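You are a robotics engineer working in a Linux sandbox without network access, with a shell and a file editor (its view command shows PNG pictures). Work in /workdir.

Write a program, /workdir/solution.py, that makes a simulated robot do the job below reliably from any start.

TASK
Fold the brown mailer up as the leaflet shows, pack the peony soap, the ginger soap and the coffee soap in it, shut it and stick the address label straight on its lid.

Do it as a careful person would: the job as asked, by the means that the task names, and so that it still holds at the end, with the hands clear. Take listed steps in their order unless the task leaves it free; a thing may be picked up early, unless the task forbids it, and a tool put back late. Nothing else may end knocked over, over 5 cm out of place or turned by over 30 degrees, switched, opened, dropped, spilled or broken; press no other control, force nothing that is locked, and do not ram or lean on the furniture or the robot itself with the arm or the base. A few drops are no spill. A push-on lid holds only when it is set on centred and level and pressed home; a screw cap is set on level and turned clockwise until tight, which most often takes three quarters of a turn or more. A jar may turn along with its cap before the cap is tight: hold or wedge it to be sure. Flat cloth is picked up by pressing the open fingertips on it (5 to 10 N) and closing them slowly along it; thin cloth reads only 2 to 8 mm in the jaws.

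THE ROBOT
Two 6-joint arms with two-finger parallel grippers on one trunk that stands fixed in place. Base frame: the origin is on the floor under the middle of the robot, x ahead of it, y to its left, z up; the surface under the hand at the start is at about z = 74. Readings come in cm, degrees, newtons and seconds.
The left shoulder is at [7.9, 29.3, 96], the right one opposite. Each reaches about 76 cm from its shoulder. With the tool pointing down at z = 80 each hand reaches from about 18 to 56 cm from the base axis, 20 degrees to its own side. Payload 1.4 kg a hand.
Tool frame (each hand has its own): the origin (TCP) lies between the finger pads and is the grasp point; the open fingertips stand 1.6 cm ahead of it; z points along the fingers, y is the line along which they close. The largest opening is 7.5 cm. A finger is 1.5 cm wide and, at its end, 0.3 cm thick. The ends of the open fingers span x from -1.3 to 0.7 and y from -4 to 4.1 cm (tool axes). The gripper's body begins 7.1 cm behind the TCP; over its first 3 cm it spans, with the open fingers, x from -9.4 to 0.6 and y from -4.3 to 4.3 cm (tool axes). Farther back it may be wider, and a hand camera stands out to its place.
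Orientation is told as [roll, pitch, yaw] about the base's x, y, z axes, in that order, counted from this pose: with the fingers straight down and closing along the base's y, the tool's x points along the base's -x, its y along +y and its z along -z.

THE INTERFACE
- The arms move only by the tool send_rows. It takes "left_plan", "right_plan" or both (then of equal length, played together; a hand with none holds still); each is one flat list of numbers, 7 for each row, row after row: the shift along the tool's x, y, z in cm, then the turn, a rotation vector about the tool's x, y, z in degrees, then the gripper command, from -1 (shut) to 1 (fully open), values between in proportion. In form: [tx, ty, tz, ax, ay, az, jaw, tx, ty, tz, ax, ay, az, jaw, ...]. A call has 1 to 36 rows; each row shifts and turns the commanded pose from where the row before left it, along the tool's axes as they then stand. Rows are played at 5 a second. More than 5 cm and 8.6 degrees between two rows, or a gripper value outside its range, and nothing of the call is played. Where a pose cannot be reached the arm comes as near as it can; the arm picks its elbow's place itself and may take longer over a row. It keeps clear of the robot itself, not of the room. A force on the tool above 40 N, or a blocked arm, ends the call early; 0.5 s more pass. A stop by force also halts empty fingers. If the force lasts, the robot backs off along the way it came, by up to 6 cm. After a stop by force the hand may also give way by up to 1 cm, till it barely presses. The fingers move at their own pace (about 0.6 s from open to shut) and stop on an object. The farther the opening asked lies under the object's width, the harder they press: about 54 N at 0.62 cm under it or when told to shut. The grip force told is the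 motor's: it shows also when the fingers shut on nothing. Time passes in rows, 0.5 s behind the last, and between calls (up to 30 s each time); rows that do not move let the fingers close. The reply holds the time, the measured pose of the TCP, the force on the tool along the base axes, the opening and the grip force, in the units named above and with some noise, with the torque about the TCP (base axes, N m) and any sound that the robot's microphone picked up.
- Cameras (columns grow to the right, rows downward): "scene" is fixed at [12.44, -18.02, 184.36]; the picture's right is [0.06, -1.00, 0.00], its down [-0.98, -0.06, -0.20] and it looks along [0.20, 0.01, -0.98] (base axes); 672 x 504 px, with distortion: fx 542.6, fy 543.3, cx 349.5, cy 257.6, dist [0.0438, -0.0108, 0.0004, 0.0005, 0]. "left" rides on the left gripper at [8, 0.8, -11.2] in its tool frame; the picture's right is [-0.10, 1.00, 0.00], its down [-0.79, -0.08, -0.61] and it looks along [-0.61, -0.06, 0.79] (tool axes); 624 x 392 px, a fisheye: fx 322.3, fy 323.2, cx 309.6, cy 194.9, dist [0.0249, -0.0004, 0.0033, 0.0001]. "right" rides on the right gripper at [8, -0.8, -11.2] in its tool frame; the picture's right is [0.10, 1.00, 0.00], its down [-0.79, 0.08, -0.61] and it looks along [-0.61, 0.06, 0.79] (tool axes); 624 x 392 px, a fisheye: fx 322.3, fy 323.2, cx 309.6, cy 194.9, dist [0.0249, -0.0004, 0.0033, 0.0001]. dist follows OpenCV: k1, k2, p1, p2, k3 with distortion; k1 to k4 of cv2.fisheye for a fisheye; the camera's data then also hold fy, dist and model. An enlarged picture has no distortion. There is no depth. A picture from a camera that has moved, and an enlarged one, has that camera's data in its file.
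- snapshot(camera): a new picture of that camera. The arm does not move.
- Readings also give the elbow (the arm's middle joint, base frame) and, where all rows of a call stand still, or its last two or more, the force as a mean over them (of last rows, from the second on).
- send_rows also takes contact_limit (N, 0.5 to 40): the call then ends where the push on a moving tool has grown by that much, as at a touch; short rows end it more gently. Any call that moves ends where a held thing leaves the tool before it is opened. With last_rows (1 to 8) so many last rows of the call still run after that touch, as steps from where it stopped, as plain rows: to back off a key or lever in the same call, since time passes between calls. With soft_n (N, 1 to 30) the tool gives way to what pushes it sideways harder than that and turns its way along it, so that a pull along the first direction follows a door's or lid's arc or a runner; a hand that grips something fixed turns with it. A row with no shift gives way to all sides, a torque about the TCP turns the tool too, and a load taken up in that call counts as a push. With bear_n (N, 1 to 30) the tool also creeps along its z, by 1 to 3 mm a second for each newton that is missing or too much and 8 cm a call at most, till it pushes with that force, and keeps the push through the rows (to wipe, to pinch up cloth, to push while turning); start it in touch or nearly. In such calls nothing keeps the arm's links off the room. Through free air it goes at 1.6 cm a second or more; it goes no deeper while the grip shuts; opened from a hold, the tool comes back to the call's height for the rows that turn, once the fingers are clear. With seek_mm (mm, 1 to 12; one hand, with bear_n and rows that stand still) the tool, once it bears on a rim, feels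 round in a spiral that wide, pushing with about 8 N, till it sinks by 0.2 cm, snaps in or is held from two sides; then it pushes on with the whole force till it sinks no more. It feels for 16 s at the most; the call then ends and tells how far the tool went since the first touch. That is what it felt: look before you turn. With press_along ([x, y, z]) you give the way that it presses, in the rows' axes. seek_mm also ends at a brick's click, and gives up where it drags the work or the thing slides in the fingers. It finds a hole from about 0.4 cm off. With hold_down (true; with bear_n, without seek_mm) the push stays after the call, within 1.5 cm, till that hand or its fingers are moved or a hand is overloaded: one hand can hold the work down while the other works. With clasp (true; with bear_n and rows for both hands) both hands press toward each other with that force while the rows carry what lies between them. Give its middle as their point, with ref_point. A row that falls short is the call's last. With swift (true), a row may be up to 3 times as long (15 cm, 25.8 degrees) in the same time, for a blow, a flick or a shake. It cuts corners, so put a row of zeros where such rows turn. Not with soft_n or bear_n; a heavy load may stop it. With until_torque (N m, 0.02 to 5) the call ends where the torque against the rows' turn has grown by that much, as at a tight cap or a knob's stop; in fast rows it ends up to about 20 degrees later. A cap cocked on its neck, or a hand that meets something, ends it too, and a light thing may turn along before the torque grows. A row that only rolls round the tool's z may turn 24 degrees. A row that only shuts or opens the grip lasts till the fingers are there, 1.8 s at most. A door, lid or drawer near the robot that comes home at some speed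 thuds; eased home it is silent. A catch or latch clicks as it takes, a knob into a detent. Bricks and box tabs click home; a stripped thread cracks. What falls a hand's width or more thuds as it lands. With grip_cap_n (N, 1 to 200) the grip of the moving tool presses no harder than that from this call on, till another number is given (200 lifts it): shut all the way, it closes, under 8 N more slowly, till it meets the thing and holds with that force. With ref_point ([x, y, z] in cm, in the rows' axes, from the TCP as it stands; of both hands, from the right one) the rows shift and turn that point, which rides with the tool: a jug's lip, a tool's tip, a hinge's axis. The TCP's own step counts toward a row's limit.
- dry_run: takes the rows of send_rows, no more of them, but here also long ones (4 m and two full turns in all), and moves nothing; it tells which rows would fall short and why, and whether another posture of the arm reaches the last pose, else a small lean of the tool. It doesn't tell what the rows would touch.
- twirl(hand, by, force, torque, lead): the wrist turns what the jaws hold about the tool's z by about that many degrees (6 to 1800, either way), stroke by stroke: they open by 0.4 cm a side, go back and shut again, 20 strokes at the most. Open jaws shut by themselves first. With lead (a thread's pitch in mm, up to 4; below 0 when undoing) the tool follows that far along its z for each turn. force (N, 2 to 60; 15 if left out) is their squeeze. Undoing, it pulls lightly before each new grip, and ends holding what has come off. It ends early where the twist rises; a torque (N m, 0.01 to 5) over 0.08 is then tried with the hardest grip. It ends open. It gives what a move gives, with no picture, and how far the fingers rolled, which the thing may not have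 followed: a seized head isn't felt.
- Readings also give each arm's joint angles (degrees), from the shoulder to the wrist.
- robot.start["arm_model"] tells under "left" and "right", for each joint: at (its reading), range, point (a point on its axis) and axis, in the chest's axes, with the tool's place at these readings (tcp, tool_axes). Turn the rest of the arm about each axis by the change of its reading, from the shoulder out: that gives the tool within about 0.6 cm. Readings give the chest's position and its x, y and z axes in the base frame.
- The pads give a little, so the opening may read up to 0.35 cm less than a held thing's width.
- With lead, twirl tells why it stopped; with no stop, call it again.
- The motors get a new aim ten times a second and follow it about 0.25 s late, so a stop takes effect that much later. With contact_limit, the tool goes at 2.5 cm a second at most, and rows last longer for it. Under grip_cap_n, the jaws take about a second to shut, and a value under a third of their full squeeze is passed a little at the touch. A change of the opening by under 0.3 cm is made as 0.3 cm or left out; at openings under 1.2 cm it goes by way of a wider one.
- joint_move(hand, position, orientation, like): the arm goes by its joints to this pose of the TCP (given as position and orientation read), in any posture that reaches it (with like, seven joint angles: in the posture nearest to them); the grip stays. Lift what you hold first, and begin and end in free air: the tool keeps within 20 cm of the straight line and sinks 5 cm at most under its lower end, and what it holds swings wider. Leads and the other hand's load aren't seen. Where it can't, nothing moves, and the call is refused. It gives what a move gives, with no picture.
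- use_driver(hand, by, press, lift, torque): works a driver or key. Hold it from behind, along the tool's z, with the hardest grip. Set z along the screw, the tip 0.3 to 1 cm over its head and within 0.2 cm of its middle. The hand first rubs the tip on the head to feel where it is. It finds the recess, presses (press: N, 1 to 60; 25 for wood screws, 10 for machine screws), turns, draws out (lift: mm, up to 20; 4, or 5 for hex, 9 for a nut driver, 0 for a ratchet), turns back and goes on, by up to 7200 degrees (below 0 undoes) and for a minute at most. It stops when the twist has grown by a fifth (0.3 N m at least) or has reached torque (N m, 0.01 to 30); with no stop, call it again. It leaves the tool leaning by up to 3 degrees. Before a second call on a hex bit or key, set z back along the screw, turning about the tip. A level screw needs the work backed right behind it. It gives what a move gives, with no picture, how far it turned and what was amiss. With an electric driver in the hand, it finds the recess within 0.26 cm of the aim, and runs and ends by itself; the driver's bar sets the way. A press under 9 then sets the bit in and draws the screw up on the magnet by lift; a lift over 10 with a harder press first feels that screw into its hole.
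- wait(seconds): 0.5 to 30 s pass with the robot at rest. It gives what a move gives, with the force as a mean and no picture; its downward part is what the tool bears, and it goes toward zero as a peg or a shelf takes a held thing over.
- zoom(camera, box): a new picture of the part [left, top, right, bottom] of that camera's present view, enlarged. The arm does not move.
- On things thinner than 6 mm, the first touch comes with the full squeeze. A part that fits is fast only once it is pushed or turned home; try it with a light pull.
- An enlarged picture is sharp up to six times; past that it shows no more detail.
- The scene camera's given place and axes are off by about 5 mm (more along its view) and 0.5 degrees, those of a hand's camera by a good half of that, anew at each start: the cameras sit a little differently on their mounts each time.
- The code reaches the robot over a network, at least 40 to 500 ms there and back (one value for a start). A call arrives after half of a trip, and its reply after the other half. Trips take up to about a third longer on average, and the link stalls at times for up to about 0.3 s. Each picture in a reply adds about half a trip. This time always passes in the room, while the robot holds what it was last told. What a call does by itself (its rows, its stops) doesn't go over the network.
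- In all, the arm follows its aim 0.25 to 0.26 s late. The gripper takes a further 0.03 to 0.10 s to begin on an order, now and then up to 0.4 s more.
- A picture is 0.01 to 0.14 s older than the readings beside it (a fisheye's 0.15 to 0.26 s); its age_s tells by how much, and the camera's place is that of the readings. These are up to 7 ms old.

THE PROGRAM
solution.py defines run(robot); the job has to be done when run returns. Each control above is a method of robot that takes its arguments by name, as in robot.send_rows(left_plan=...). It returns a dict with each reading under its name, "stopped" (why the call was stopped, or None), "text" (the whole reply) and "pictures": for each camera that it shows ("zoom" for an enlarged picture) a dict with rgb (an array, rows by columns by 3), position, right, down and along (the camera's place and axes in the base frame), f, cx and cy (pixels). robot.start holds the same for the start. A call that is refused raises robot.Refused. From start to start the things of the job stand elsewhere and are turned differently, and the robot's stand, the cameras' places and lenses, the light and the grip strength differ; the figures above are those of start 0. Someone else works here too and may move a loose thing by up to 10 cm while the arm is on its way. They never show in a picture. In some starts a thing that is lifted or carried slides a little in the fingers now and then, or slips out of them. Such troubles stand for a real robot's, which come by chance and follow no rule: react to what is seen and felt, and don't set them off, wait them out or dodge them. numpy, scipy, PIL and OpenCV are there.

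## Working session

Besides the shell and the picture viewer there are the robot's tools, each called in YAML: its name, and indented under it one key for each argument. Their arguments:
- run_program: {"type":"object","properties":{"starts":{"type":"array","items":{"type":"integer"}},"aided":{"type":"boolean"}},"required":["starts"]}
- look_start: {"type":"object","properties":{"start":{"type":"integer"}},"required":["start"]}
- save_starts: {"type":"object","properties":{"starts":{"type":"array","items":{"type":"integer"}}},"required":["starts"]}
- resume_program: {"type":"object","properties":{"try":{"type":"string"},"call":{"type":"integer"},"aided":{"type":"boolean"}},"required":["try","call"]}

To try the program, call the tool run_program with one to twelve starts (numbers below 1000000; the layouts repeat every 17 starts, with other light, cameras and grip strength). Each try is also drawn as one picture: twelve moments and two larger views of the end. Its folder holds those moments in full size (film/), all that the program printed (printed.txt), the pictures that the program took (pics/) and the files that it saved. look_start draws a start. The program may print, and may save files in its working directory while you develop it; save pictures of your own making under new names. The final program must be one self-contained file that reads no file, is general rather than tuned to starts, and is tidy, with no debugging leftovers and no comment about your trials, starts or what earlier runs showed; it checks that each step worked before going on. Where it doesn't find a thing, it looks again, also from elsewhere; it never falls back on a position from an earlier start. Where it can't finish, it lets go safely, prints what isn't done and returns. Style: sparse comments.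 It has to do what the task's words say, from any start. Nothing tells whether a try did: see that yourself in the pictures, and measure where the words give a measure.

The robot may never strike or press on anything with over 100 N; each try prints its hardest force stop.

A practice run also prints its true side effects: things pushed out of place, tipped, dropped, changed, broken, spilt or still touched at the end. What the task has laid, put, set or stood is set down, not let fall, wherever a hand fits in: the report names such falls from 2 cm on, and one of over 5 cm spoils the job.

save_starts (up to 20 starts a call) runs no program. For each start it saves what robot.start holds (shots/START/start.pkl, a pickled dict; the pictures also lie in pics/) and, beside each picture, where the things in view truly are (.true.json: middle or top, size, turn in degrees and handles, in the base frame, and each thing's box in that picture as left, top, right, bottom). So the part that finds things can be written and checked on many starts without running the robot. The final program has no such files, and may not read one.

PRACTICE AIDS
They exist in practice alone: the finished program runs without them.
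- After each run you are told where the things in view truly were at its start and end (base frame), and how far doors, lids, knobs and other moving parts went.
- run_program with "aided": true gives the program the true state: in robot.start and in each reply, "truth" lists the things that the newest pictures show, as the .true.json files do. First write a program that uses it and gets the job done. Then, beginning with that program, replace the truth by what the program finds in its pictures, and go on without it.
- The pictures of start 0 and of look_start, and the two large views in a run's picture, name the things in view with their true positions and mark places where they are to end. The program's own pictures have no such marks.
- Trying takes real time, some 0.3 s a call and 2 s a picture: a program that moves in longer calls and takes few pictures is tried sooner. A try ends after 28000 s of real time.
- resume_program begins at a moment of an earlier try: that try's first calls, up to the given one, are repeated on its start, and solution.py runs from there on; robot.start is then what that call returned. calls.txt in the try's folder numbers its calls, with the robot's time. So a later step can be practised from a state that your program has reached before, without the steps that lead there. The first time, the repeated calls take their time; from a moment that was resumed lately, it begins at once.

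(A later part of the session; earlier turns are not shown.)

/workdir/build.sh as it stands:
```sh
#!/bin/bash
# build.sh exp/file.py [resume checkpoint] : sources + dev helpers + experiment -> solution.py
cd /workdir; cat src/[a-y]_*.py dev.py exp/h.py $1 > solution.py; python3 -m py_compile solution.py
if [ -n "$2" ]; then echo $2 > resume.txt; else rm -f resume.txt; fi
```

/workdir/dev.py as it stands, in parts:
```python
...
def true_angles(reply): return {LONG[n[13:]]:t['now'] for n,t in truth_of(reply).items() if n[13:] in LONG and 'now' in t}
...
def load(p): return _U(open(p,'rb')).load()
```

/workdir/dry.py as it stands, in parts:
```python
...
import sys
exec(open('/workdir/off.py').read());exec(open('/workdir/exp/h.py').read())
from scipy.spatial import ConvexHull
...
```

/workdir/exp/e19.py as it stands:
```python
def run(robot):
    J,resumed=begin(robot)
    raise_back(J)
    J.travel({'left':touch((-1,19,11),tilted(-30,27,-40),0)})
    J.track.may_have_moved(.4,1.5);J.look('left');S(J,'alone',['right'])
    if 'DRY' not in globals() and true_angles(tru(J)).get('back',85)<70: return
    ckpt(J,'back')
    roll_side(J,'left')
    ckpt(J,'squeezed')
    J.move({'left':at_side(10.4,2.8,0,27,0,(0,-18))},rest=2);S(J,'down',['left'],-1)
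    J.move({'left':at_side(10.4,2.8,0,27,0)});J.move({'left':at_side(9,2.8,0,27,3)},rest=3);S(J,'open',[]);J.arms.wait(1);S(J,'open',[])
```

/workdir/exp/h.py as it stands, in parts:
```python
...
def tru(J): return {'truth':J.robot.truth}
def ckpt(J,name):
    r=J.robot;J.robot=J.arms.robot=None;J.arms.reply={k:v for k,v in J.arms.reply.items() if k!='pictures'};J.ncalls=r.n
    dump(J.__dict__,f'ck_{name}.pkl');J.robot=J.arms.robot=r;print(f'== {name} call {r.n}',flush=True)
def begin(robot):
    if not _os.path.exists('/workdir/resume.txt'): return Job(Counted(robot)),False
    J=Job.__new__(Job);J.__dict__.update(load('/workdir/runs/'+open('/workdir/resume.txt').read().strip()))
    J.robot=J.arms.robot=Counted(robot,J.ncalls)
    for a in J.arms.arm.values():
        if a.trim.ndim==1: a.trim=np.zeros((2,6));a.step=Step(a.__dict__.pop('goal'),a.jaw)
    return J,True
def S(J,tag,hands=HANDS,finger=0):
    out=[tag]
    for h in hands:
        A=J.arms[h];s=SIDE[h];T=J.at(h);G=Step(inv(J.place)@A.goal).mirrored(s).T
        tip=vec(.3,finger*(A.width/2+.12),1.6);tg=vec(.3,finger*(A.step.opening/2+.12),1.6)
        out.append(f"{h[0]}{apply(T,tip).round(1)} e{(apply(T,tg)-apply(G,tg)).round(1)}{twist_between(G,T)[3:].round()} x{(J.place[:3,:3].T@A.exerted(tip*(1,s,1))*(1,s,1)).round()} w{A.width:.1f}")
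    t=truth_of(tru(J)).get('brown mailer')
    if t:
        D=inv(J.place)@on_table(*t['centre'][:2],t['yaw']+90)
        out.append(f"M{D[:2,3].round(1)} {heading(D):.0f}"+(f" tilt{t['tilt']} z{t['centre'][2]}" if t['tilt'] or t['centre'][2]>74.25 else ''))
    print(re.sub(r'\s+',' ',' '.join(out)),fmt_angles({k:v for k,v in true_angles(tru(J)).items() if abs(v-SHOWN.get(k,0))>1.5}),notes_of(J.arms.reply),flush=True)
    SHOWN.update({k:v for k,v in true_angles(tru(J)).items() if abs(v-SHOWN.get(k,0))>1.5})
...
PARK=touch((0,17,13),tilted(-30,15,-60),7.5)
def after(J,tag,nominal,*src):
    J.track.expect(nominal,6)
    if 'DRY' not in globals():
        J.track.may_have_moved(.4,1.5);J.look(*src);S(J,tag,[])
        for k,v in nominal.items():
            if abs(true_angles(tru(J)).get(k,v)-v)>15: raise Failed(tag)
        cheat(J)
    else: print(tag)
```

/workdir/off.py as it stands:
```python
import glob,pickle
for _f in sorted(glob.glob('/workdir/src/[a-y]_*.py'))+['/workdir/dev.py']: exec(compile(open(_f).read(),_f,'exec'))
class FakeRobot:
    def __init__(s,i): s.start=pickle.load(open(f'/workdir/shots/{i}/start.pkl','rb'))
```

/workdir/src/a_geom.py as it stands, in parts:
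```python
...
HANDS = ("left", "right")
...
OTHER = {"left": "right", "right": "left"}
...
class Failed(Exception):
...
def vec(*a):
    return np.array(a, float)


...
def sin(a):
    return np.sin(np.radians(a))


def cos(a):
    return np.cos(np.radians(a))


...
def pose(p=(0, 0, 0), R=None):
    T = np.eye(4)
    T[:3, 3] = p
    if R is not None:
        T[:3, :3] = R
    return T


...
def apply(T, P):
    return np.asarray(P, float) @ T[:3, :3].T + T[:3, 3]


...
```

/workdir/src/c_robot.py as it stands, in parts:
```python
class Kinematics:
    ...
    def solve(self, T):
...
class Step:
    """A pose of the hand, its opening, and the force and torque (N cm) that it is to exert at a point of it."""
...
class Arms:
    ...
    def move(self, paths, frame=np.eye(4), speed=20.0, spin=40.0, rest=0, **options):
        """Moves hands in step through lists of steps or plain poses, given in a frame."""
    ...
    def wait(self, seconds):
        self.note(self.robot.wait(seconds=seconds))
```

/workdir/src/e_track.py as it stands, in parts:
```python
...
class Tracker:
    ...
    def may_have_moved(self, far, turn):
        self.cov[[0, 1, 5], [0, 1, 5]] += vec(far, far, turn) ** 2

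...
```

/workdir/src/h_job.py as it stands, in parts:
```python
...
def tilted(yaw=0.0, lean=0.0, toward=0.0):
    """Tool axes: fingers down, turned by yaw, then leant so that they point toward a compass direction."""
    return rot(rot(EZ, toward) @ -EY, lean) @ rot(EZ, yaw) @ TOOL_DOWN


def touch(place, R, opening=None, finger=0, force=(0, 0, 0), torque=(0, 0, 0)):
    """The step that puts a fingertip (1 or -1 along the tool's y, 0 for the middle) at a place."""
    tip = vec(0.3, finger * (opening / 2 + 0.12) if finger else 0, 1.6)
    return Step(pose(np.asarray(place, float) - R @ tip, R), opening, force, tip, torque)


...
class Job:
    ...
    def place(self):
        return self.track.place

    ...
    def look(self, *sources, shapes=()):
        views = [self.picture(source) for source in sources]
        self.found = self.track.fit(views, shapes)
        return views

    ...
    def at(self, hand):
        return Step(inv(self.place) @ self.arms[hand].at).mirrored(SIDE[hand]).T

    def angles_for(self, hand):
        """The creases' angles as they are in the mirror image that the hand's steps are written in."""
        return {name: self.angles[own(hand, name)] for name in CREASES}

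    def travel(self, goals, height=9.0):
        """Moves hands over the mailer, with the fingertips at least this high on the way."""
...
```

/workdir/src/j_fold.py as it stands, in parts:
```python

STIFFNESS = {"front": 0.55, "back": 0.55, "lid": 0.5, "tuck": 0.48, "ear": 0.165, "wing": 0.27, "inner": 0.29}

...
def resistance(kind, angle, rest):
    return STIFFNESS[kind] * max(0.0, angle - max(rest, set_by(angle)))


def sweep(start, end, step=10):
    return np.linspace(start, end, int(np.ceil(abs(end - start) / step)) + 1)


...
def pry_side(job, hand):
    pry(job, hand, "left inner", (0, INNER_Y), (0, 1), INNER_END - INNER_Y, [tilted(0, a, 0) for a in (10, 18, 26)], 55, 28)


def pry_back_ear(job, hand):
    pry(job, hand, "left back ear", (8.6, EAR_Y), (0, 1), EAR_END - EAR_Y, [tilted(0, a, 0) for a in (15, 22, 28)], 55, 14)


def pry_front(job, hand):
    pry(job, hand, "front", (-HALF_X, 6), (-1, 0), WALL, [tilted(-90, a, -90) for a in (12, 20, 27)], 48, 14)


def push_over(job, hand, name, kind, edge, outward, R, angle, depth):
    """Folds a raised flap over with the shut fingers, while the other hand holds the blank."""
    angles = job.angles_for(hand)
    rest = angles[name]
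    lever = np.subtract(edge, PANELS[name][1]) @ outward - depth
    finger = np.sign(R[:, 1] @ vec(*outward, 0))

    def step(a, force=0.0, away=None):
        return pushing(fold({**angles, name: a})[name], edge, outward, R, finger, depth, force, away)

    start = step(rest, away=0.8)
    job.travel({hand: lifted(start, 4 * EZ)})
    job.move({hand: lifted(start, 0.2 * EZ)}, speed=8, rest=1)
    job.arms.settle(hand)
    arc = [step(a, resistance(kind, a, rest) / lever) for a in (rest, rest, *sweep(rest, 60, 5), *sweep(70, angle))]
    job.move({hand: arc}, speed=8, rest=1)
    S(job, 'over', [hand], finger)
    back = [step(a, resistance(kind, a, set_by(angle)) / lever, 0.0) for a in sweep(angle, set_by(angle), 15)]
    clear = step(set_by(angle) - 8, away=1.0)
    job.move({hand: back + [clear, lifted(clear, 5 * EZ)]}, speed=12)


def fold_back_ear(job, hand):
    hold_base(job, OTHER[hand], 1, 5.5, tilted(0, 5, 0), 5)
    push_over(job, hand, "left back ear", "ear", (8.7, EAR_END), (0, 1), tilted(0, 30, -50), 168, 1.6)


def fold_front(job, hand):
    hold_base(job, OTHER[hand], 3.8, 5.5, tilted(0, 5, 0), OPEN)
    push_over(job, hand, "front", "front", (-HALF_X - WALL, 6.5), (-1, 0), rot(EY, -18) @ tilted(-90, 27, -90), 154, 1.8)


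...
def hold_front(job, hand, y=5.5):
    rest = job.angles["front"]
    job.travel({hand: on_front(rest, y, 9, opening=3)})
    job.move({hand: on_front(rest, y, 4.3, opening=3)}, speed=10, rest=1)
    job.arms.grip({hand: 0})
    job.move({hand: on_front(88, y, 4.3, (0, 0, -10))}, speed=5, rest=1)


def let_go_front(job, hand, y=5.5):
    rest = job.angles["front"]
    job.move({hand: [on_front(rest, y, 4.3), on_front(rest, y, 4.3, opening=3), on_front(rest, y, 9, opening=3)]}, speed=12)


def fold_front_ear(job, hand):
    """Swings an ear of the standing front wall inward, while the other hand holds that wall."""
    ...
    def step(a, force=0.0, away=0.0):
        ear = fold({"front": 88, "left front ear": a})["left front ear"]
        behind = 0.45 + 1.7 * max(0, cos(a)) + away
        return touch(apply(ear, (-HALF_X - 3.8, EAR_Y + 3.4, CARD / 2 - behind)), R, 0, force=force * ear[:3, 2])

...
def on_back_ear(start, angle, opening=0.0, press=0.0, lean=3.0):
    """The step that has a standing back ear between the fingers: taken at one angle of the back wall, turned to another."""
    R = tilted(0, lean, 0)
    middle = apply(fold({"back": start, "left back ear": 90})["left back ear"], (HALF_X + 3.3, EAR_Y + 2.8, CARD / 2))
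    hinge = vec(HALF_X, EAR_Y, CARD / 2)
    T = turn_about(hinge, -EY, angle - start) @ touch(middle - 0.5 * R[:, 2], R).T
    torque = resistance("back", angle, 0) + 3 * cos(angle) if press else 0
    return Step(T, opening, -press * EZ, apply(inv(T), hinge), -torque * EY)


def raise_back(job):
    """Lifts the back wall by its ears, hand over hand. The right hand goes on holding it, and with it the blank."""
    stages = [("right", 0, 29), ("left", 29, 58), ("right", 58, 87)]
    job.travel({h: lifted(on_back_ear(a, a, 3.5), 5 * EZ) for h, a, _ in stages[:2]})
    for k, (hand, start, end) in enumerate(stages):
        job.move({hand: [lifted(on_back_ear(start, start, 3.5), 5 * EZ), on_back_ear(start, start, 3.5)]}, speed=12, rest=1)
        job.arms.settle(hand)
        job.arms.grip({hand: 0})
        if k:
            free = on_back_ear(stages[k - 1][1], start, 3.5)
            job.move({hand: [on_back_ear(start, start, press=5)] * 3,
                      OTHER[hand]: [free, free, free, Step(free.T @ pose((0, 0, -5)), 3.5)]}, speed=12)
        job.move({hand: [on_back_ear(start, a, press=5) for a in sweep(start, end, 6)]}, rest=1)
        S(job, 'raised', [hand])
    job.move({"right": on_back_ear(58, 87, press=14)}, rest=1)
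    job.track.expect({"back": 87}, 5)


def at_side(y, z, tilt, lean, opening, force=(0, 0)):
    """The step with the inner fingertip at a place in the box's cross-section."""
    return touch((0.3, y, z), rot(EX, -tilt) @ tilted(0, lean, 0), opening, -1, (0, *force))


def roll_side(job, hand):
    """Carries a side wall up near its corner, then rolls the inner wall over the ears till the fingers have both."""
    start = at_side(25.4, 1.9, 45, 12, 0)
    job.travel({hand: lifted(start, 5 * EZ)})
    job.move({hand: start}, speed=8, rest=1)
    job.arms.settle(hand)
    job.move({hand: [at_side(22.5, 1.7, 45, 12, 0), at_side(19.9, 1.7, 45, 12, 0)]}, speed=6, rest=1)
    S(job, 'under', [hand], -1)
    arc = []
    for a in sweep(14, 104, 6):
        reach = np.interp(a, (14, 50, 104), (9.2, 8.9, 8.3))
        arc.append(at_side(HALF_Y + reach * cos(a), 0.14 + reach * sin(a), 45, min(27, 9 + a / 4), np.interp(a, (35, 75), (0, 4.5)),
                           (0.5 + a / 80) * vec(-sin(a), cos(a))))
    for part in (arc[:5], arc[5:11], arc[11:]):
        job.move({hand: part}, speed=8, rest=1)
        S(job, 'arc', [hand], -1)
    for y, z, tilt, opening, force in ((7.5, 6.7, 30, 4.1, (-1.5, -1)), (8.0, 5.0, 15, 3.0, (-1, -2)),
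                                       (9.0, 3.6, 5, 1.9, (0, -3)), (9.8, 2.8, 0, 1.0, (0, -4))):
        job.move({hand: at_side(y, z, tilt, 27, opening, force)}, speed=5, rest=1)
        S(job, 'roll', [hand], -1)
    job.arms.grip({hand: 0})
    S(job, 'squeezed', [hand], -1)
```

resume_program:
  try: "034_start10"
  call: 142
  aided: true

```text
start 10: the program ran to its end; ended at 297 s after 20 calls; force stops 0; side effects: parcel right back ear is still touched; picture: runs/035_start10/film.png
truly, at the start (base frame, cm): brown mailer middle [37.3, -3.3, 74.1], turned -107.0 degrees; peony soap middle [35.1, 31.4, 75.0], turned -165.0 degrees; brown mailer inside top [37.7, -3.4, 74.3], turned -107.0 degrees; ginger soap middle [59.8, 26.1, 75.0], turned -124.0 degrees; coffee soap middle [49.0, 29.2, 75.0], turned -1.0 degrees; address label middle [38.6, -40.0, 81.6], turned -86.0 degrees; brown mailer right outer wall middle [33.2, -16.9, 74.1], turned to -0.0 degrees (shut 90.0, open 0.0); brown mailer front wall middle [28.4, -0.6, 74.1], turned to 0.0 degrees (shut 90.0, open 0.0); brown mailer right front ear middle [24.7, -13.2, 74.1], turned to -0.0 degrees (shut 90.0, open 0.0); brown mailer right wall top middle [32.1, -20.5, 74.1], turned to 0.0 degrees (shut 90.0, open 0.0); brown mailer back wall middle [46.2, -6.0, 74.1], turned to -0.0 degrees (shut 90.0, open 0.0); brown mailer right back ear middle [42.3, -18.5, 74.1], turned to 0.0 degrees (shut 90.0, open 0.0); brown mailer right inner wall middle [31.0, -24.0, 74.1], turned to 0.0 degrees (shut 90.0, open 0.0); brown mailer left front ear middle [32.3, 11.9, 74.1], turned to -0.0 degrees (shut 90.0, open 0.0); brown mailer left outer wall middle [41.4, 10.3, 74.1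], turned to -0.0 degrees (shut 90.0, open 0.0); brown mailer right lid wing middle [51.4, -20.3, 74.1], turned to 0.0 degrees (shut 90.0, open 0.0)
truly, at the end (base frame, cm): brown mailer middle [33.8, -1.6, 74.2], turned -92.0 degrees; peony soap middle [35.1, 31.4, 75.0], turned -165.0 degrees; brown mailer inside top [34.2, -1.6, 74.3], turned -92.0 degrees; ginger soap middle [59.8, 26.1, 75.0], turned -124.0 degrees; coffee soap middle [49.0, 29.2, 75.0], turned -1.0 degrees; address label middle [38.6, -40.0, 81.6], turned -86.0 degrees; brown mailer right back ear middle [38.2, -12.4, 78.2], turned to 87.8 degrees (shut 90.0, open 0.0); brown mailer right lid wing middle [44.6, -14.3, 85.5], turned to 0.2 degrees (shut 90.0, open 0.0); brown mailer right outer wall middle [33.2, -15.8, 74.2], turned to 0.6 degrees (shut 90.0, open 0.0); brown mailer back wall middle [41.1, -1.9, 77.2], turned to 65.0 degrees (shut 90.0, open 0.0); brown mailer left inner wall middle [34.7, 19.6, 75.8], turned to 29.3 degrees (shut 90.0, open 0.0); brown mailer right front ear middle [29.0, -11.8, 78.1], turned to 92.8 degrees (shut 90.0, open 0.0); brown mailer left lid wing middle [45.6, 10.1, 85.5], turned to 0.1 degrees (shut 90.0, open 0.0); brown mailer lid middle [45.1, -2.1, 85.4], turned to -1.6 degrees (shut 90.0, open 0.0); brown mailer right wall top middle [33.0, -19.6, 74.2], turned to -0.1 degrees (shut 90.0, open 0.0); brown mailer left back ear middle [39.1, 8.7, 78.2], turned to 89.4 degrees (shut 90.0, open 0.0)
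truly, parts that move: brown mailer right outer wall turns from 90 (shut) to 0 (open) degrees: -0 at the start, -0.1 to 0.6 on the way, 0.6 at the end; brown mailer front wall turns from 90 (shut) to 0 (open) degrees: 0 at the start, 0 to 142 on the way, 73.4 at the end; brown mailer right front ear turns from 90 (shut) to 0 (open) degrees: -0 at the start, -13.3 to 172 on the way, 92.8 at the end; brown mailer right wall top turns from 90 (shut) to 0 (open) degrees: 0 at the start, -0.2 to 2 on the way, -0.1 at the end; brown mailer back wall turns from 90 (shut) to 0 (open) degrees: -0 at the start, -0 to 70.6 on the way, 65 at the end; brown mailer right back ear turns from 90 (shut) to 0 (open) degrees: 0 at the start, 0 to 172 on the way, 87.8 at the end; brown mailer right inner wall turns from 90 (shut) to 0 (open) degrees: 0 at the start, 0 to 65.3 on the way, 29.7 at the end; brown mailer left front ear turns from 90 (shut) to 0 (open) degrees: -0 at the start, -13.3 to 172 on the way, 92.3 at the end
raised r[ 5.6 10.9 4.5] e[-1.6 0.4 -0.2][1. 4. 1.] x[ 4. -1. -6.] w0.2 M[-2.1 -0.8] 1 B25 lbe89 rbe90 rfe93 ri30 
raised l[ 3.3 10.8 5.6] e[-1.7 0.3 0.7][-0. 4. -0.] x[ 6. -1. -10.] w0.2 M[-4. 0.1] 1 B50 lfe92 
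raised r[ 2.5 10.2 5.9] e[-0.5 -0.3 1.9][-0. 0. -0.] x[ 8. -2. -17.] w0.2 M[-4.2 0.1] -1 B71 L-2 rbe87 
  look162  [ 33 249] [37.71 -1.62] -0.7 rbe90/88 B93/65
alone r[ 2.9 10.4 5.1] e[-0.4 -0.2 1.1][-0. 0. -0.] x[ 5. -1. -24.] w0.1 M[-3.9 -0. ] -1 B65 li29
```

```bash
cd /workdir && python3 - <<'E'
exec(open('/workdir/off.py').read())
L=pickle.load(open('runs/035_start10/log.pkl','rb'));J=load('runs/035_start10/look_162.pkl')['track']
for i,l in enumerate(L):
    o=[]
    for h in HANDS:
        A=J.arms[h];d=A.kin.solve(l[h]['aim'])[0]-A.kin.solve(l[h]['read'])[0]
        o.append(f"{h[0]} f{np.round(l[h]['f'])} t{np.round(np.array(l[h]['t'])*100)} d{d.round(1)} w{l[h]['w']:.1f}")
    print(i,re.sub(r'\s+',' ',' '.join(o)),l.get('text',''))
E
ls runs/035_start10/pics runs/035_start10/film
```

```text
0 l f[-10. 6. -1.] t[-9. 0. -6.] d[ 0.2 0.9 -0.1 -0.1 0.3 0.5] w3.5 r f[-9. -5. -0.] t[ 7. -3. 5.] d[ 0.4 1. -0.8 0.5 0.5 0.1] w3.5 
1 l f[-8. 5. 0.] t[-5. -4. -8.] d[ 0.2 1. -0.3 0.1 0.3 0.4] w3.5 r f[2. 0. 3.] t[3. 8. 3.] d[ 0.4 1.5 -0.1 -0.4 0.6 0. ] w3.5 
2 l f[-8. 5. -1.] t[ -5. -6. -13.] d[ 0.2 1. -0.2 0. 0.3 0.4] w3.5 r f[-9. -4. 1.] t[8. 5. 3.] d[ 0.4 1.5 -1.3 -0.4 0.5 0.1] w3.5 
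3 l f[-8. 5. -1.] t[-10. -3. -8.] d[ 0.2 1. -0.2 0. 0.3 0.4] w3.5 r f[-5. -2. 2.] t[ 3. 11. 5.] d[ 0.4 1.6 -1.4 -0.3 0.5 0. ] w0.2 
4 l f[-8. 4. -1.] t[-10. -6. -11.] d[ 0.2 0.9 -0.2 -0. 0.3 0.4] w3.5 r f[3. 1. 8.] t[-4. 74. 0.] d[ 0.3 0.4 1.8 -4.1 1.3 -0.3] w0.2 
5 l f[0. 0. 2.] t[ 0. 9. -8.] d[ 0.1 2. -0.6 -0.4 0.3 0.4] w3.5 r f[4. 3. 6.] t[-2. 74. 3.] d[ 0.3 0.4 1.9 -4.1 1.3 -0.3] w0.2 
6 l f[-12. 6. 0.] t[-9. -5. -2.] d[-0.5 1.9 -1.9 0.9 0.2 0.4] w3.5 r f[2. 1. 6.] t[-3. 71. 2.] d[ 0.3 0.5 1.8 -4. 1.2 -0.3] w0.2 
7 l f[-11. 4. 0.] t[-5. -8. -2.] d[-0.3 1.8 -2. 0.9 0.3 0.3] w3.5 r f[4. 1. 7.] t[ 2. 70. 0.] d[ 0.3 0.5 1.8 -4. 1.2 -0.3] w0.2 
8 l f[-12. 4. -1.] t[ 1. -34. -16.] d[-0.4 1.6 -1.1 0.8 1.1 0.3] w0.2 r f[3. 2. 5.] t[-7. 82. -3.] d[ 0.1 0.4 1.6 -2.7 1.6 -0.3] w0.2 
9 l f[ 8. -4. 11.] t[ 5. 51. -4.] d[-0.3 2.9 1.5 -3. 2.1 0.3] w0.2 r f[ 6. 2. -1.] t[ 6. -6. 12.] d[ 0.4 -1.7 0.9 2.3 0.7 0.6] w3.5 
10 l f[ 2. -1. 9.] t[-14. 65. 4.] d[ 0.4 1.9 1.6 -5. 2.5 0.1] w0.2 r f[ 5. 2. -1.] t[10. -7. 9.] d[ 0.4 -1.7 0.8 1.4 0.7 0.5] w3.5 
11 l f[ 1. -1. 9.] t[-9. 72. 6.] d[ 0.4 2. 1.3 -4.4 2.3 0. ] w0.2 r f[0. 0. 4.] t[-5. -4. -6.] d[-0.3 1.7 0.8 -1.4 -0.5 -0.5] w3.5 
12 l f[ 2. -2. 9.] t[-11. 70. 5.] d[ 0.4 1.9 1.3 -4.3 2.2 0. ] w0.2 r f[-1. 0. 4.] t[-2. -3. -7.] d[-0.3 1.9 0.9 -1.2 -0.5 -0.6] w3.5 
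13 l f[1. 1. 8.] t[-8. 67. 2.] d[ 0.4 1.9 1.2 -4. 2.1 0. ] w0.2 r f[1. 2. 6.] t[-3. -2. -4.] d[-0.2 2.1 0.9 -1. -0.4 -0.4] w3.5 
14 l f[ 0. -0. 7.] t[-5. 62. 0.] d[ 0.4 1.9 1. -3.2 1.9 0.1] w0.2 r f[-0. 1. 6.] t[-5. 10. 2.] d[-0.2 2.1 1. -0.5 0.6 -0.3] w0.1 
15 l f[ 4. -2. -1.] t[ -5. -7. -12.] d[ 0.3 -0.9 0.4 2. 0.8 0.9] w3.5 r f[-2. 0. 10.] t[ 2. 56. 3.] d[-0.2 3.2 1.5 -1.8 2.4 -0.2] w0.1 
16 l f[ 5. -1. -2.] t[-9. -3. -7.] d[ 0.3 -0.9 0.3 1. 0.6 0.9] w3.5 r f[-1. -2. 17.] t[-8. 83. 9.] d[ 0. 3.5 2.1 -3.1 0.5 0.4] w0.2 
17 l f[ 4. -3. -1.] t[ -5. -6. -10.] d[ 0.3 -0.8 0.3 1. 0.6 0.9] w3.5 r f[-4. -3. 28.] t[ 3. 68. 0.] d[-0. 7. 3.6 6. -3.2 0.3] w0.1 
18 l f[ 6. -2. -0.] t[ -2. -11. 11.] d[ 0.3 -0.5 0.5 0.7 -0.4 -0.2] w0.0 r f[-4. -2. 28.] t[-1. 66. 1.] d[ 0.1 6.8 3.7 6.1 -3.2 0.3] w0.1 
runs/035_start10/film:
00_46s.png
01_58s.png
02_80s.png
03_93s.png
04_109s.png
05_129s.png
06_146s.png
07_179s.png
08_202s.png
09_226s.png
10_268s.png
11_297s.png

runs/035_start10/pics:
178_right.json
178_right.png
199_left.json
199_left.png
```

```bash
cd /workdir && python3 - <<'E'
s=open('src/j_fold.py').read()
s=s.replace('"back": 0.55','"back": 2.4, "outer": 0.9')
s=s.replace('torque = resistance("back", angle, 0) + 3 * cos(angle) if press else 0','torque = resistance("back", angle, 0) if press else 0')
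s=s.replace('''job.move({hand: [on_back_ear(start, start, press=5)] * 3,
                      OTHER[hand]: [free, free, free, Step(free.T @ pose((0, 0, -5)), 3.5)]}, speed=12)
        job.move({hand: [on_back_ear(start, a, press=5) for a in sweep(start, end, 6)]}, rest=1)''','''job.move({hand: [on_back_ear(start, start, press=17)] * 3,
                      OTHER[hand]: [free, free, free, Step(free.T @ pose((0, 0, -5)), 3.5)]}, speed=12)
            S(job, 'over', [hand])
        job.move({hand: [on_back_ear(start, a, press=17) for a in (start, *sweep(start, end, 6))]}, rest=1)''')
s=s.replace('''    job.move({"right": on_back_ear(58, 87, press=14)}, rest=1)\n''','')
s=s.replace("(0.5 + a / 80) * vec(-sin(a), cos(a))","resistance(\"outer\", a - 14, 0) / 8 * vec(-sin(a), cos(a))")
s=s.replace("((7.5, 6.7, 30, 4.1, (-1.5, -1)), (8.0, 5.0, 15, 3.0, (-1, -2)),\n                                       (9.0, 3.6, 5, 1.9, (0, -3)), (9.8, 2.8, 0, 1.0, (0, -4)))","((7.5, 6.7, 30, 4.1, (-4, -4)), (8.0, 5.0, 15, 3.0, (-3, -6)),\n                                       (9.0, 3.6, 5, 1.9, (-2, -6)), (9.8, 2.8, 0, 1.0, (-1, -6)))")
open('src/j_fold.py','w').write(s)
E
grep -n "press=17" src/j_fold.py; ./build.sh exp/e19.py 034_start10/ck_ears.pkl
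```

```text
190:            job.move({hand: [on_back_ear(start, start, press=17)] * 3,
193:        job.move({hand: [on_back_ear(start, a, press=17) for a in (start, *sweep(start, end, 6))]}, rest=1)
```

resume_program:
  try: "034_start10"
  call: 142
  aided: true

```text
start 10: the program ran to its end; ended at 322 s after 34 calls; force stops 0; side effects: parcel right back ear is still touched; parcel left inner is still touched; parcel right dust is still touched; picture: runs/036_start10/film.png
truly, at the start (base frame, cm): brown mailer middle [37.3, -3.3, 74.1], turned -107.0 degrees; peony soap middle [35.1, 31.4, 75.0], turned -165.0 degrees; brown mailer inside top [37.7, -3.4, 74.3], turned -107.0 degrees; ginger soap middle [59.8, 26.1, 75.0], turned -124.0 degrees; coffee soap middle [49.0, 29.2, 75.0], turned -1.0 degrees; address label middle [38.6, -40.0, 81.6], turned -86.0 degrees; brown mailer right outer wall middle [33.2, -16.9, 74.1], turned to -0.0 degrees (shut 90.0, open 0.0); brown mailer front wall middle [28.4, -0.6, 74.1], turned to 0.0 degrees (shut 90.0, open 0.0); brown mailer right front ear middle [24.7, -13.2, 74.1], turned to -0.0 degrees (shut 90.0, open 0.0); brown mailer right wall top middle [32.1, -20.5, 74.1], turned to 0.0 degrees (shut 90.0, open 0.0); brown mailer back wall middle [46.2, -6.0, 74.1], turned to -0.0 degrees (shut 90.0, open 0.0); brown mailer right back ear middle [42.3, -18.5, 74.1], turned to 0.0 degrees (shut 90.0, open 0.0); brown mailer right inner wall middle [31.0, -24.0, 74.1], turned to 0.0 degrees (shut 90.0, open 0.0); brown mailer left front ear middle [32.3, 11.9, 74.1], turned to -0.0 degrees (shut 90.0, open 0.0); brown mailer left outer wall middle [41.4, 10.3, 74.1], turned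 to -0.0 degrees (shut 90.0, open 0.0); brown mailer right lid wing middle [51.4, -20.3, 74.1], turned to 0.0 degrees (shut 90.0, open 0.0)
truly, at the end (base frame, cm): brown mailer middle [38.5, -2.0, 74.1], turned -91.0 degrees; peony soap middle [35.1, 31.4, 75.0], turned -165.0 degrees; brown mailer inside top [38.9, -2.0, 74.3], turned -91.0 degrees; ginger soap middle [59.8, 26.1, 75.0], turned -124.0 degrees; coffee soap middle [49.0, 29.2, 75.0], turned -1.0 degrees; address label middle [38.6, -40.0, 81.6], turned -86.0 degrees; brown mailer left wall top middle [38.7, 8.8, 81.3], turned to 24.7 degrees (shut 90.0, open 0.0); brown mailer left inner wall middle [38.7, 6.2, 79.2], turned to 110.2 degrees (shut 90.0, open 0.0); brown mailer right back ear middle [41.5, -12.6, 77.5], turned to 89.2 degrees (shut 90.0, open 0.0); brown mailer left outer wall middle [38.7, 8.9, 77.6], turned to 89.2 degrees (shut 90.0, open 0.0); brown mailer left back ear middle [42.1, 8.4, 77.5], turned to 89.5 degrees (shut 90.0, open 0.0); brown mailer left front ear middle [34.5, 8.6, 78.0], turned to 89.3 degrees (shut 90.0, open 0.0); brown mailer right front ear middle [34.0, -12.3, 78.0], turned to 92.9 degrees (shut 90.0, open 0.0); brown mailer right outer wall middle [38.1, -16.3, 74.2], turned to 0.7 degrees (shut 90.0, open 0.0); brown mailer right lid wing middle [44.8, -14.4, 86.7], turned to -0.4 degrees (shut 90.0, open 0.0); brown mailer left lid wing middle [45.4, 10.0, 86.7], turned to 0.1 degrees (shut 90.0, open 0.0)
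truly, parts that move: brown mailer right outer wall turns from 90 (shut) to 0 (open) degrees: -0 at the start, -0 to 0.8 on the way, 0.7 at the end; brown mailer front wall turns from 90 (shut) to 0 (open) degrees: 0 at the start, 0 to 0 on the way, 0 at the end; brown mailer right front ear turns from 90 (shut) to 0 (open) degrees: -0 at the start, -0 to 93 on the way, 92.9 at the end; brown mailer right wall top turns from 90 (shut) to 0 (open) degrees: 0 at the start, -0.1 to 0 on the way, -0.1 at the end; brown mailer back wall turns from 90 (shut) to 0 (open) degrees: -0 at the start, -0 to 88.1 on the way, 88.1 at the end; brown mailer right back ear turns from 90 (shut) to 0 (open) degrees: 0 at the start, 0 to 90.4 on the way, 89.2 at the end; brown mailer right inner wall turns from 90 (shut) to 0 (open) degrees: 0 at the start, 0 to 29.7 on the way, 29.7 at the end; brown mailer left front ear turns from 90 (shut) to 0 (open) degrees: -0 at the start, -0 to 92.5 on the way, 89.3 at the end
raised r[ 7. 10.4 4.4] e[-0.1 -0.1 -0.2][-1. -0. 0.] x[ 0. 1. -11.] w0.2 M[ 0. -0.1] -0 B29 lbe89 lfe92 rbe89 rfe93 ri30 
over l[ 7.5 10.4 4.4] e[ 0.1 -0.1 -0.3][-0. 0. -0.] x[ 2. 0. -20.] w0.2 M[ 0.1 -0.1] 1 rbe85 
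raised l[ 4.8 10.6 4.4] e[-0.2 0.1 -0.5][ 0. -0. 0.] x[ 0. 1. -12.] w0.2 M[ 0.1 -0.1] 1 B58 
over r[ 5.2 10.4 4.9] e[ 0. -0.1 0. ][-0. 0. -1.] x[ 3. 0. -20.] w0.2 M[ 0.1 -0.1] 1 rbe90 
raised r[ 2.7 10.3 3.9] e[-0.4 -0.2 -0.1][-0. 0. -0.] x[ 1. 1. -13.] w0.2 M[ 0.1 -0.1] 1 B88 
  look160  [149 247] [38.11 -1.61] -0.1 
alone r[ 2.4 10.3 3.9] e[-0.4 -0.3 -0.1][ 0. 0. -0.] x[ 2. 1. -15.] w0.2 M[-0. -0.2] 0 li30 
== back call 160
under l[-0.1 20.2 1.8] e[-0.4 0.3 0.1][ 0. 0. -0.] x[ 1. -3. -2.] w0.0 M[ 0.1 -0.2] 0 li42 lo4 lt4 
arc l[ 0. 17.8 6.2] e[-0.3 -0.1 0.5][-1. 0. -1.] x[ 2. -4. -2.] w0.4 M[ 0.1 -0.2] 0 tilt1 z74.3 li45 lo28 lt6 
arc l[-0.2 12.3 9.5] e[-0.5 -0.9 1.1][-3. -0. -2.] x[ 3. -4. -2.] w4.3 M[ 0.1 -0.2] 0 tilt1 z74.2 lo66 
arc l[-0.2 8. 9. ] e[-0.5 -0.9 0.9][-2. -0. -2.] x[ 2. -4. -3.] w4.3 M[ 0.2 -0.2] -1 li51 lo90 lt9 
roll l[0.1 7.1 7.4] e[-0.2 -0.4 0.7][-1. -0. -1.] x[ 2. -6. -8.] w4.1 M[ 0.2 -0.3] -1 li79 lt14 
roll l[0.2 7.8 5.4] e[-0.1 -0.3 0.5][-1. -0. -1.] x[ 1. -3. -9.] w2.8 M[ 0.2 -0.5] -1 lfe91 li120 lt12 
roll l[0.4 8.1 5.1] e[ 0.1 -0.7 1.5][-2. 0. -1.] x[ 4. -4. -17.] w2.4 M[ 0.2 -0.5] -1 li118 lt23 
roll l[0.5 8.3 5. ] e[ 0.2 -0.9 2.2][-3. 0. -1.] x[ 5. -3. -19.] w2.2 M[ 0.2 -0.5] -1 lt27 
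squeezed l[0.5 8.3 5. ] e[ 0.2 -0.9 2.1][-2. -0. -1.] x[ 5. -3. -19.] w2.2 M[ 0.2 -0.5] -1 lt29 
== squeezed call 172
down l[-0. 8.7 4.3] e[-0.3 -0.6 1.5][-2. 0. -1.] x[ 4. -2. -30.] w2.2 M[ 0.2 -0.5] -1  
open M[ 0.4 -0.4] -1 li110 lt25 
open M[ 0.4 -0.4] -1
```

```bash
cd /workdir && python3 - <<'E'
s=open('src/j_fold.py').read()
i=s.index("    for y, z, tilt, opening, force in");j=s.index("        job.move({hand: at_side(y, z, tilt, 27")
s=s[:i]+'''    for y, z, tilt, opening, force in ((6.9, 8.0, 35, 4.9, (-3, -4)), (6.2, 6.1, 15, 4.8, (-3, -7)), (6.7, 4.2, 5, 4.1, (-3, -10)),
                                       (8.0, 2.7, 0, 2.8, (-2, -16)), (9.7, 1.9, 0, 1.1, (-2, -14))):
'''+s[j:]
s=s.replace('resistance("outer", a - 14, 0) / 8 *','resistance("outer", a - 14, 0) / 10 *')
open('src/j_fold.py','w').write(s)
s=open('exp/e19.py').read()
s=s.replace("2.8,0,27","1.9,0,27").replace("(0,-18)","(0,-22)")
open('exp/e19.py','w').write(s)
s=open('exp/h.py').read()
s=s.replace("w{A.width:.1f}\")","w{A.width:.1f}\"+(f\" g{J.arms.reply[h+'_gripper_force']:.0f}\" if J.arms.reply.get(h+'_gripper_force',0)>2 else ''))")
open('exp/h.py','w').write(s)
E
./build.sh exp/e19.py 034_start10/ck_ears.pkl
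```

```text
(no output)
```

resume_program:
  try: "034_start10"
  call: 142
  aided: true

```text
start 10: the program ran to its end; ended at 324 s after 35 calls; force stops 0; side effects: parcel right back ear is still touched; parcel left side is still touched; parcel left inner is still touched; parcel right dust is still touched; picture: runs/037_start10/film.png
truly, at the start (base frame, cm): brown mailer middle [37.3, -3.3, 74.1], turned -107.0 degrees; peony soap middle [35.1, 31.4, 75.0], turned -165.0 degrees; brown mailer inside top [37.7, -3.4, 74.3], turned -107.0 degrees; ginger soap middle [59.8, 26.1, 75.0], turned -124.0 degrees; coffee soap middle [49.0, 29.2, 75.0], turned -1.0 degrees; address label middle [38.6, -40.0, 81.6], turned -86.0 degrees; brown mailer right outer wall middle [33.2, -16.9, 74.1], turned to -0.0 degrees (shut 90.0, open 0.0); brown mailer front wall middle [28.4, -0.6, 74.1], turned to 0.0 degrees (shut 90.0, open 0.0); brown mailer right front ear middle [24.7, -13.2, 74.1], turned to -0.0 degrees (shut 90.0, open 0.0); brown mailer right wall top middle [32.1, -20.5, 74.1], turned to 0.0 degrees (shut 90.0, open 0.0); brown mailer back wall middle [46.2, -6.0, 74.1], turned to -0.0 degrees (shut 90.0, open 0.0); brown mailer right back ear middle [42.3, -18.5, 74.1], turned to 0.0 degrees (shut 90.0, open 0.0); brown mailer right inner wall middle [31.0, -24.0, 74.1], turned to 0.0 degrees (shut 90.0, open 0.0); brown mailer left front ear middle [32.3, 11.9, 74.1], turned to -0.0 degrees (shut 90.0, open 0.0); brown mailer left outer wall middle [41.4, 10.3, 74.1], turned to -0.0 degrees (shut 90.0, open 0.0); brown mailer right lid wing middle [51.4, -20.3, 74.1], turned to 0.0 degrees (shut 90.0, open 0.0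)
truly, at the end (base frame, cm): brown mailer middle [39.1, -1.6, 74.1], turned -95.0 degrees; peony soap middle [35.1, 31.4, 75.0], turned -165.0 degrees; brown mailer inside top [39.5, -1.6, 74.3], turned -95.0 degrees; ginger soap middle [59.8, 26.1, 75.0], turned -124.0 degrees; coffee soap middle [49.0, 29.2, 75.0], turned -1.0 degrees; address label middle [38.6, -40.0, 81.6], turned -86.0 degrees; brown mailer left inner wall middle [39.9, 7.1, 78.7], turned to 111.8 degrees (shut 90.0, open 0.0); brown mailer left wall top middle [40.1, 9.1, 81.2], turned to 36.9 degrees (shut 90.0, open 0.0); brown mailer right back ear middle [41.5, -12.5, 77.5], turned to 85.4 degrees (shut 90.0, open 0.0); brown mailer left outer wall middle [40.1, 9.2, 77.6], turned to 89.4 degrees (shut 90.0, open 0.0); brown mailer left front ear middle [36.1, 9.3, 77.9], turned to 89.4 degrees (shut 90.0, open 0.0); brown mailer left back ear middle [43.5, 8.6, 77.5], turned to 89.5 degrees (shut 90.0, open 0.0); brown mailer right front ear middle [34.1, -11.5, 77.9], turned to 92.9 degrees (shut 90.0, open 0.0); brown mailer right outer wall middle [37.8, -15.8, 74.2], turned to 0.6 degrees (shut 90.0, open 0.0); brown mailer right lid wing middle [44.9, -14.4, 86.7], turned to -3.7 degrees (shut 90.0, open 0.0); brown mailer right wall top middle [37.5, -19.5, 74.2], turned to -0.1 degrees (shut 90.0, open 0.0)
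truly, parts that move: brown mailer right outer wall turns from 90 (shut) to 0 (open) degrees: -0 at the start, -0 to 1 on the way, 0.6 at the end; brown mailer front wall turns from 90 (shut) to 0 (open) degrees: 0 at the start, 0 to 0 on the way, 0 at the end; brown mailer right front ear turns from 90 (shut) to 0 (open) degrees: -0 at the start, -0 to 93 on the way, 92.9 at the end; brown mailer right wall top turns from 90 (shut) to 0 (open) degrees: 0 at the start, -0.1 to 0 on the way, -0.1 at the end; brown mailer back wall turns from 90 (shut) to 0 (open) degrees: -0 at the start, -0 to 87.7 on the way, 87.7 at the end; brown mailer right back ear turns from 90 (shut) to 0 (open) degrees: 0 at the start, 0 to 90.4 on the way, 85.4 at the end; brown mailer right inner wall turns from 90 (shut) to 0 (open) degrees: 0 at the start, 0 to 29.7 on the way, 29.7 at the end; brown mailer left front ear turns from 90 (shut) to 0 (open) degrees: -0 at the start, -0 to 92.5 on the way, 89.4 at the end
raised r[ 7.2 10.4 4.4] e[ 0. -0.1 -0.2][-1. -0. 0.] x[ -0. 1. -10.] w0.2 g60 M[ 0. -0.1] -0 B28 lbe89 lfe92 rbe88 rfe93 ri30 
over l[ 7.3 10.4 4.4] e[-0.1 -0.1 -0.3][-0. -0. -0.] x[ 2. 0. -18.] w0.2 g60 M[ 0.1 -0.1] 1 li30 rbe84 
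raised l[ 4.8 10.7 4.2] e[-0.2 0.2 -0.6][ 0. 0. -0.] x[ -0. 1. -10.] w0.2 g60 M[ 0.1 -0.1] 1 B58 
over r[ 5.2 10.4 4.7] e[-0. -0.1 -0.2][-1. 0. -1.] x[ 3. 1. -19.] w0.2 g60 M[ 0.2 -0.1] 1 lbe87 rbe89 
raised r[ 2.7 10.2 3.6] e[-0.3 -0.3 -0.4][-0. 0. -0.] x[ 0. 1. -13.] w0.2 g60 M[ 0.2 -0.1] 1 B87 
  look160  [133 245] [38.18 -1.55] -0.3 
alone r[ 2.4 10.4 3.6] e[-0.3 -0.3 -0.4][-0. -0. -0.] x[ 0. 1. -12.] w0.2 g60 M[ 0. -0.2] 0 tilt1 z74.2  
== back call 160
under l[-0.2 20.1 1.7] e[-0.5 0.2 0. ][0. 0. 0.] x[ 1. -2. -2.] w0.0 g44 M[ 0. -0.2] 0 tilt1 z74.2 li42 lo3 lt4 
arc l[ 0. 18. 6.1] e[-0.3 0.1 0.4][-1. 0. -0.] x[ 2. -4. -2.] w0.4 M[ 0. -0.2] 0 tilt1 z74.3 li45 lo26 lt6 
arc l[-0.1 12.6 9.4] e[-0.4 -0.6 0.9][-2. -0. -2.] x[ 3. -5. -2.] w4.3 M[ 0. -0.2] 0 tilt1 z74.3 lo64 
arc l[-0. 8.2 9.1] e[-0.3 -0.7 1. ][-2. -0. -2.] x[ 2. -5. -4.] w4.3 M[ 0.1 -0.2] -1 tilt1 z74.3 lbe90 li49 lo90 lt8 
roll l[0.1 6.8 8.3] e[-0.2 -0.2 0.3][-0. -0. -1.] x[ 1. -4. -6.] w4.8 M[ 0.1 -0.3] -1 li66 lt14 
roll l[-0.3 6.1 5.6] e[-0.6 -0.2 -0.5][-0. 1. -1.] x[-0. -2. -6.] w4.8 M[ 0.1 -0.3] -1 li104 lt11 
roll l[-0.5 6.5 4. ] e[-0.8 -0.2 -0.2][-0. 1. -2.] x[ 1. -2. -11.] w4.1 g3 M[ 0.1 -0.3] -1 lfe90 li120 lt14 
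roll l[-0.4 7.3 3.6] e[-0.7 -0.4 0.9][-1. 2. -1.] x[ 3. -3. -24.] w3.3 g34 M[ 0.1 -0.3] -1 li116 lt28 
roll l[-0.4 8. 3.7] e[-0.7 -1. 1.7][-3. 1. -1.] x[ 4. -3. -24.] w2.5 g48 M[ 0.1 -0.3] -1 li118 lt34 
squeezed l[-0.4 8.5 3.6] e[-0.7 -0.8 1.7][-2. 1. -1.] x[ 4. -3. -25.] w2.0 g52 M[ 0.1 -0.4] -1 lt39 
== squeezed call 173
down l[-0.9 10. 2.7] e[-1.2 0. 0.8][ 0. 1. -1.] x[ 3. -1. -32.] w0.9 g54 M[ 0.1 -0.4] -1 li125 lt52 
open M[ 0.9 -0. ] -5 li111 lt37 rbe85 rw-4 
open M[ 0.9 -0. ] -5
```

```bash
cd /workdir && python3 - <<'E'
s=open('src/j_fold.py').read()
s=s.replace('"front": 0.55','"front": 0.8')
s=s.replace('''    job.move({hand: arc}, speed=8, rest=1)
    S(job, 'over', [hand], finger)
''','''    job.move({hand: arc}, speed=8, rest=1)
    S(job, 'over', [hand], finger)
    force = resistance(kind, angle, rest) / lever
    for _ in range(3):
        behind = job.tip(hand, finger)[2] - tip_of(arc[-1].T, arc[-1].opening, finger)[2]
        if behind < 0.15 or force > 24:
            break
        force = min(25, force + 10 * behind)
        job.move({hand: [step(angle, force)] * 2}, rest=1)
        S(job, 'more', [hand], finger)
''')
s=s.replace("tilted(-90, 27, -90), 154, 1.8)","tilted(-90, 27, -90), 163, 1.8)")
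open('src/j_fold.py','w').write(s)
s=open('src/h_job.py').read()
s=s.replace('''def touch(place,''','''def tip_of(T, opening, finger):
    """Where a fingertip (1 or -1 along the tool's y, 0 for the middle) is."""
    return apply(T, (0.3, finger * (opening / 2 + 0.12) if finger else 0, 1.6))


def touch(place,''').replace('''    """The step that puts a fingertip (1 or -1 along the tool's y, 0 for the middle) at a place."""
    tip = vec(0.3, finger * (opening / 2 + 0.12) if finger else 0, 1.6)''','''    """The step that puts a fingertip at a place."""
    tip = tip_of(np.eye(4), opening, finger)''')
s=s.replace('''    def angles_for(''','''    def tip(self, hand, finger=0):
        return tip_of(self.at(hand), self.arms[hand].width, finger)

    def angles_for(''')
open('src/h_job.py','w').write(s)
E
cat > exp/e20.py <<'E'
def ears(J):
    J.travel({'left':touch((-12,8,9),tilted(-90,25,-90),0)})
    fold_front(J,'left');J.travel({h:PARK for h in HANDS});after(J,'frontf',{'front':88,'left front ear':-36,'right front ear':-36},*HANDS)
    for h in HANDS:
        o=OTHER[h]
        hold_front(J,o);fold_front_ear(J,h);let_go_front(J,o)
        J.travel({h:PARK,o:PARK});after(J,'fearf',{h+' front ear':90},h)
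    for h in HANDS:
        o=OTHER[h]
        fold_back_ear(J,h)
        J.travel({h:PARK,o:PARK});after(J,'earf',{h+' back ear':90},h)
def first_side(J):
    raise_back(J)
    J.travel({'left':touch((-1,19,11),tilted(-30,27,-40),0)})
    J.track.may_have_moved(.4,1.5);J.look('left');S(J,'alone',['right'])
    if 'DRY' not in globals() and true_angles(tru(J)).get('back',85)<70: return
    ckpt(J,'back')
    roll_side(J,'left')
    ckpt(J,'squeezed')
    J.move({'left':at_side(10.4,1.9,0,27,0,(0,-22))},rest=2);S(J,'down',['left'],-1)
    J.move({'left':at_side(10.4,1.9,0,27,0)});J.move({'left':at_side(8,1.9,0,27,3)},rest=3);S(J,'open',[]);J.arms.wait(1);S(J,'open',[])
def run(robot):
    J,resumed=begin(robot)
    J.travel({'right':PARK})
    pry_front(J,'left')
    for h in HANDS:
        pry_back_ear(J,h)
        pry_side(J,h)
        J.travel({h:PARK})
    ckpt(J,'pried')
    ears(J)
    ckpt(J,'ears')
    first_side(J)
E
python3 - <<'E'
s=open('/workdir/exp/h.py').read()
s=s.replace("if abs(true_angles(tru(J)).get(k,v)-v)>15: raise Failed(tag)","if v>0 and abs(true_angles(tru(J)).get(k,v)-v)>15: raise Failed(tag)")
open('/workdir/exp/h.py','w').write(s)
E
python3 dry.py exp/e20.py 026_start10/ck_placed.pkl 2>&1 | grep -v "^ *[lr] n[0-9]* m[0-9]* *$" | sed -n 25,75p | cut -c1-200; ./build.sh exp/e20.py 026_start10/ck_placed.pkl
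```

```text
    l n15 m37  | r n15 m31  
frontf
    r n1 m54 F/tipA:-0.1 F/tipB:-0.1 F/rootA:0.3 F/rootB:0.3 
    r n2 m54 F/tipA:-0.1 F/tipB:-0.1 F/rootA:0.3 F/rootB:0.3 
    l n4 m49 lfe/tipA:-0.3 lfe/rootA:0.3 lfe/rootB:0.4 F/rootB:1.0 
    l n23 m46 lfe/tipA:-0.4 lfe/tipB:-0.4 lfe/rootA:0.5 lfe/rootB:0.5 F/rootA:0.6 hands 4.6
over
    l n11 m37 F/rootA:0.6 F/rootB:0.6 
    r n4 m54 F/tipA:-0.1 F/tipB:-0.1 F/rootA:0.3 F/rootB:0.3 
    l n12 m36  | r n12 m42  
fearf
    l n1 m60 F/tipB:-0.1 F/tipA:-0.1 F/rootA:0.3 F/rootB:0.3 
    l n2 m60 F/tipB:-0.1 F/tipA:-0.1 F/rootA:0.3 F/rootB:0.3 
    r n4 m47 rfe/tipB:-0.3 rfe/rootB:0.3 rfe/rootA:0.4 F/rootA:1.0 
    r n23 m48 rfe/tipA:-0.4 rfe/tipB:-0.4 rfe/rootA:0.5 rfe/rootB:0.5 F/rootA:0.6 hands 4.6
over
    r n11 m44 F/rootA:0.6 F/rootB:0.6 
    l n4 m50 F/tipB:-0.1 F/tipA:-0.1 F/rootA:0.3 F/rootB:0.3 
    r n12 m42  | l n12 m37  
fearf
    r n6 m49 B/tipA:-0.2 rfe/rootB:0.7 
    l n24 m66 lbe/tipA:-0.3 F/cam:0.6 lfe/cam:0.7 hands 3.2
over
    l n11 m57 F/cam:0.6 lfe/cam:0.7 
    l n11 m37  | r n11 m35  
earf
    l n6 m39 B/tipA:-0.2 lfe/rootA:0.7 lbe/rootA:0.9 
    r n24 m68 rbe/tipB:-0.3 F/cam:0.6 rfe/cam:0.7 rbe/rootB:1.0 hands 3.3
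over
    r n11 m64 F/cam:0.6 rfe/cam:0.7 
    r n11 m42  | l n11 m25  
earf
    r n9 m22  | l n9 m12  
    r n1 m32 rbe/tipA:-0.1 rbe/tipB:-0.1 rbe/rootA:0.9 rbe/rootB:0.9 
    r n8 m32 rbe/tipA:-0.1 rbe/tipB:-0.1 rbe/rootA:0.9 rbe/rootB:0.9 
raised
    l n1 m22 lbe/tipB:-0.1 lbe/tipA:-0.1 
    l n6 m22 lbe/tipB:-0.1 lbe/tipA:-0.1 | r n6 m59  
over
    l n8 m22 lbe/tipB:-0.1 lbe/tipA:-0.1 
raised
    r n6 m37  | l n6 m65  
over
raised
    l n8 m54 T/body:0.6 
alone
    l n7 m41 li/tipB:-0.5 li/rootA:-0.4 li/tipA:-0.4 li/rootB:0.0 
under
    l n6 m42 li/rootA:0.3 
arc
arc
```

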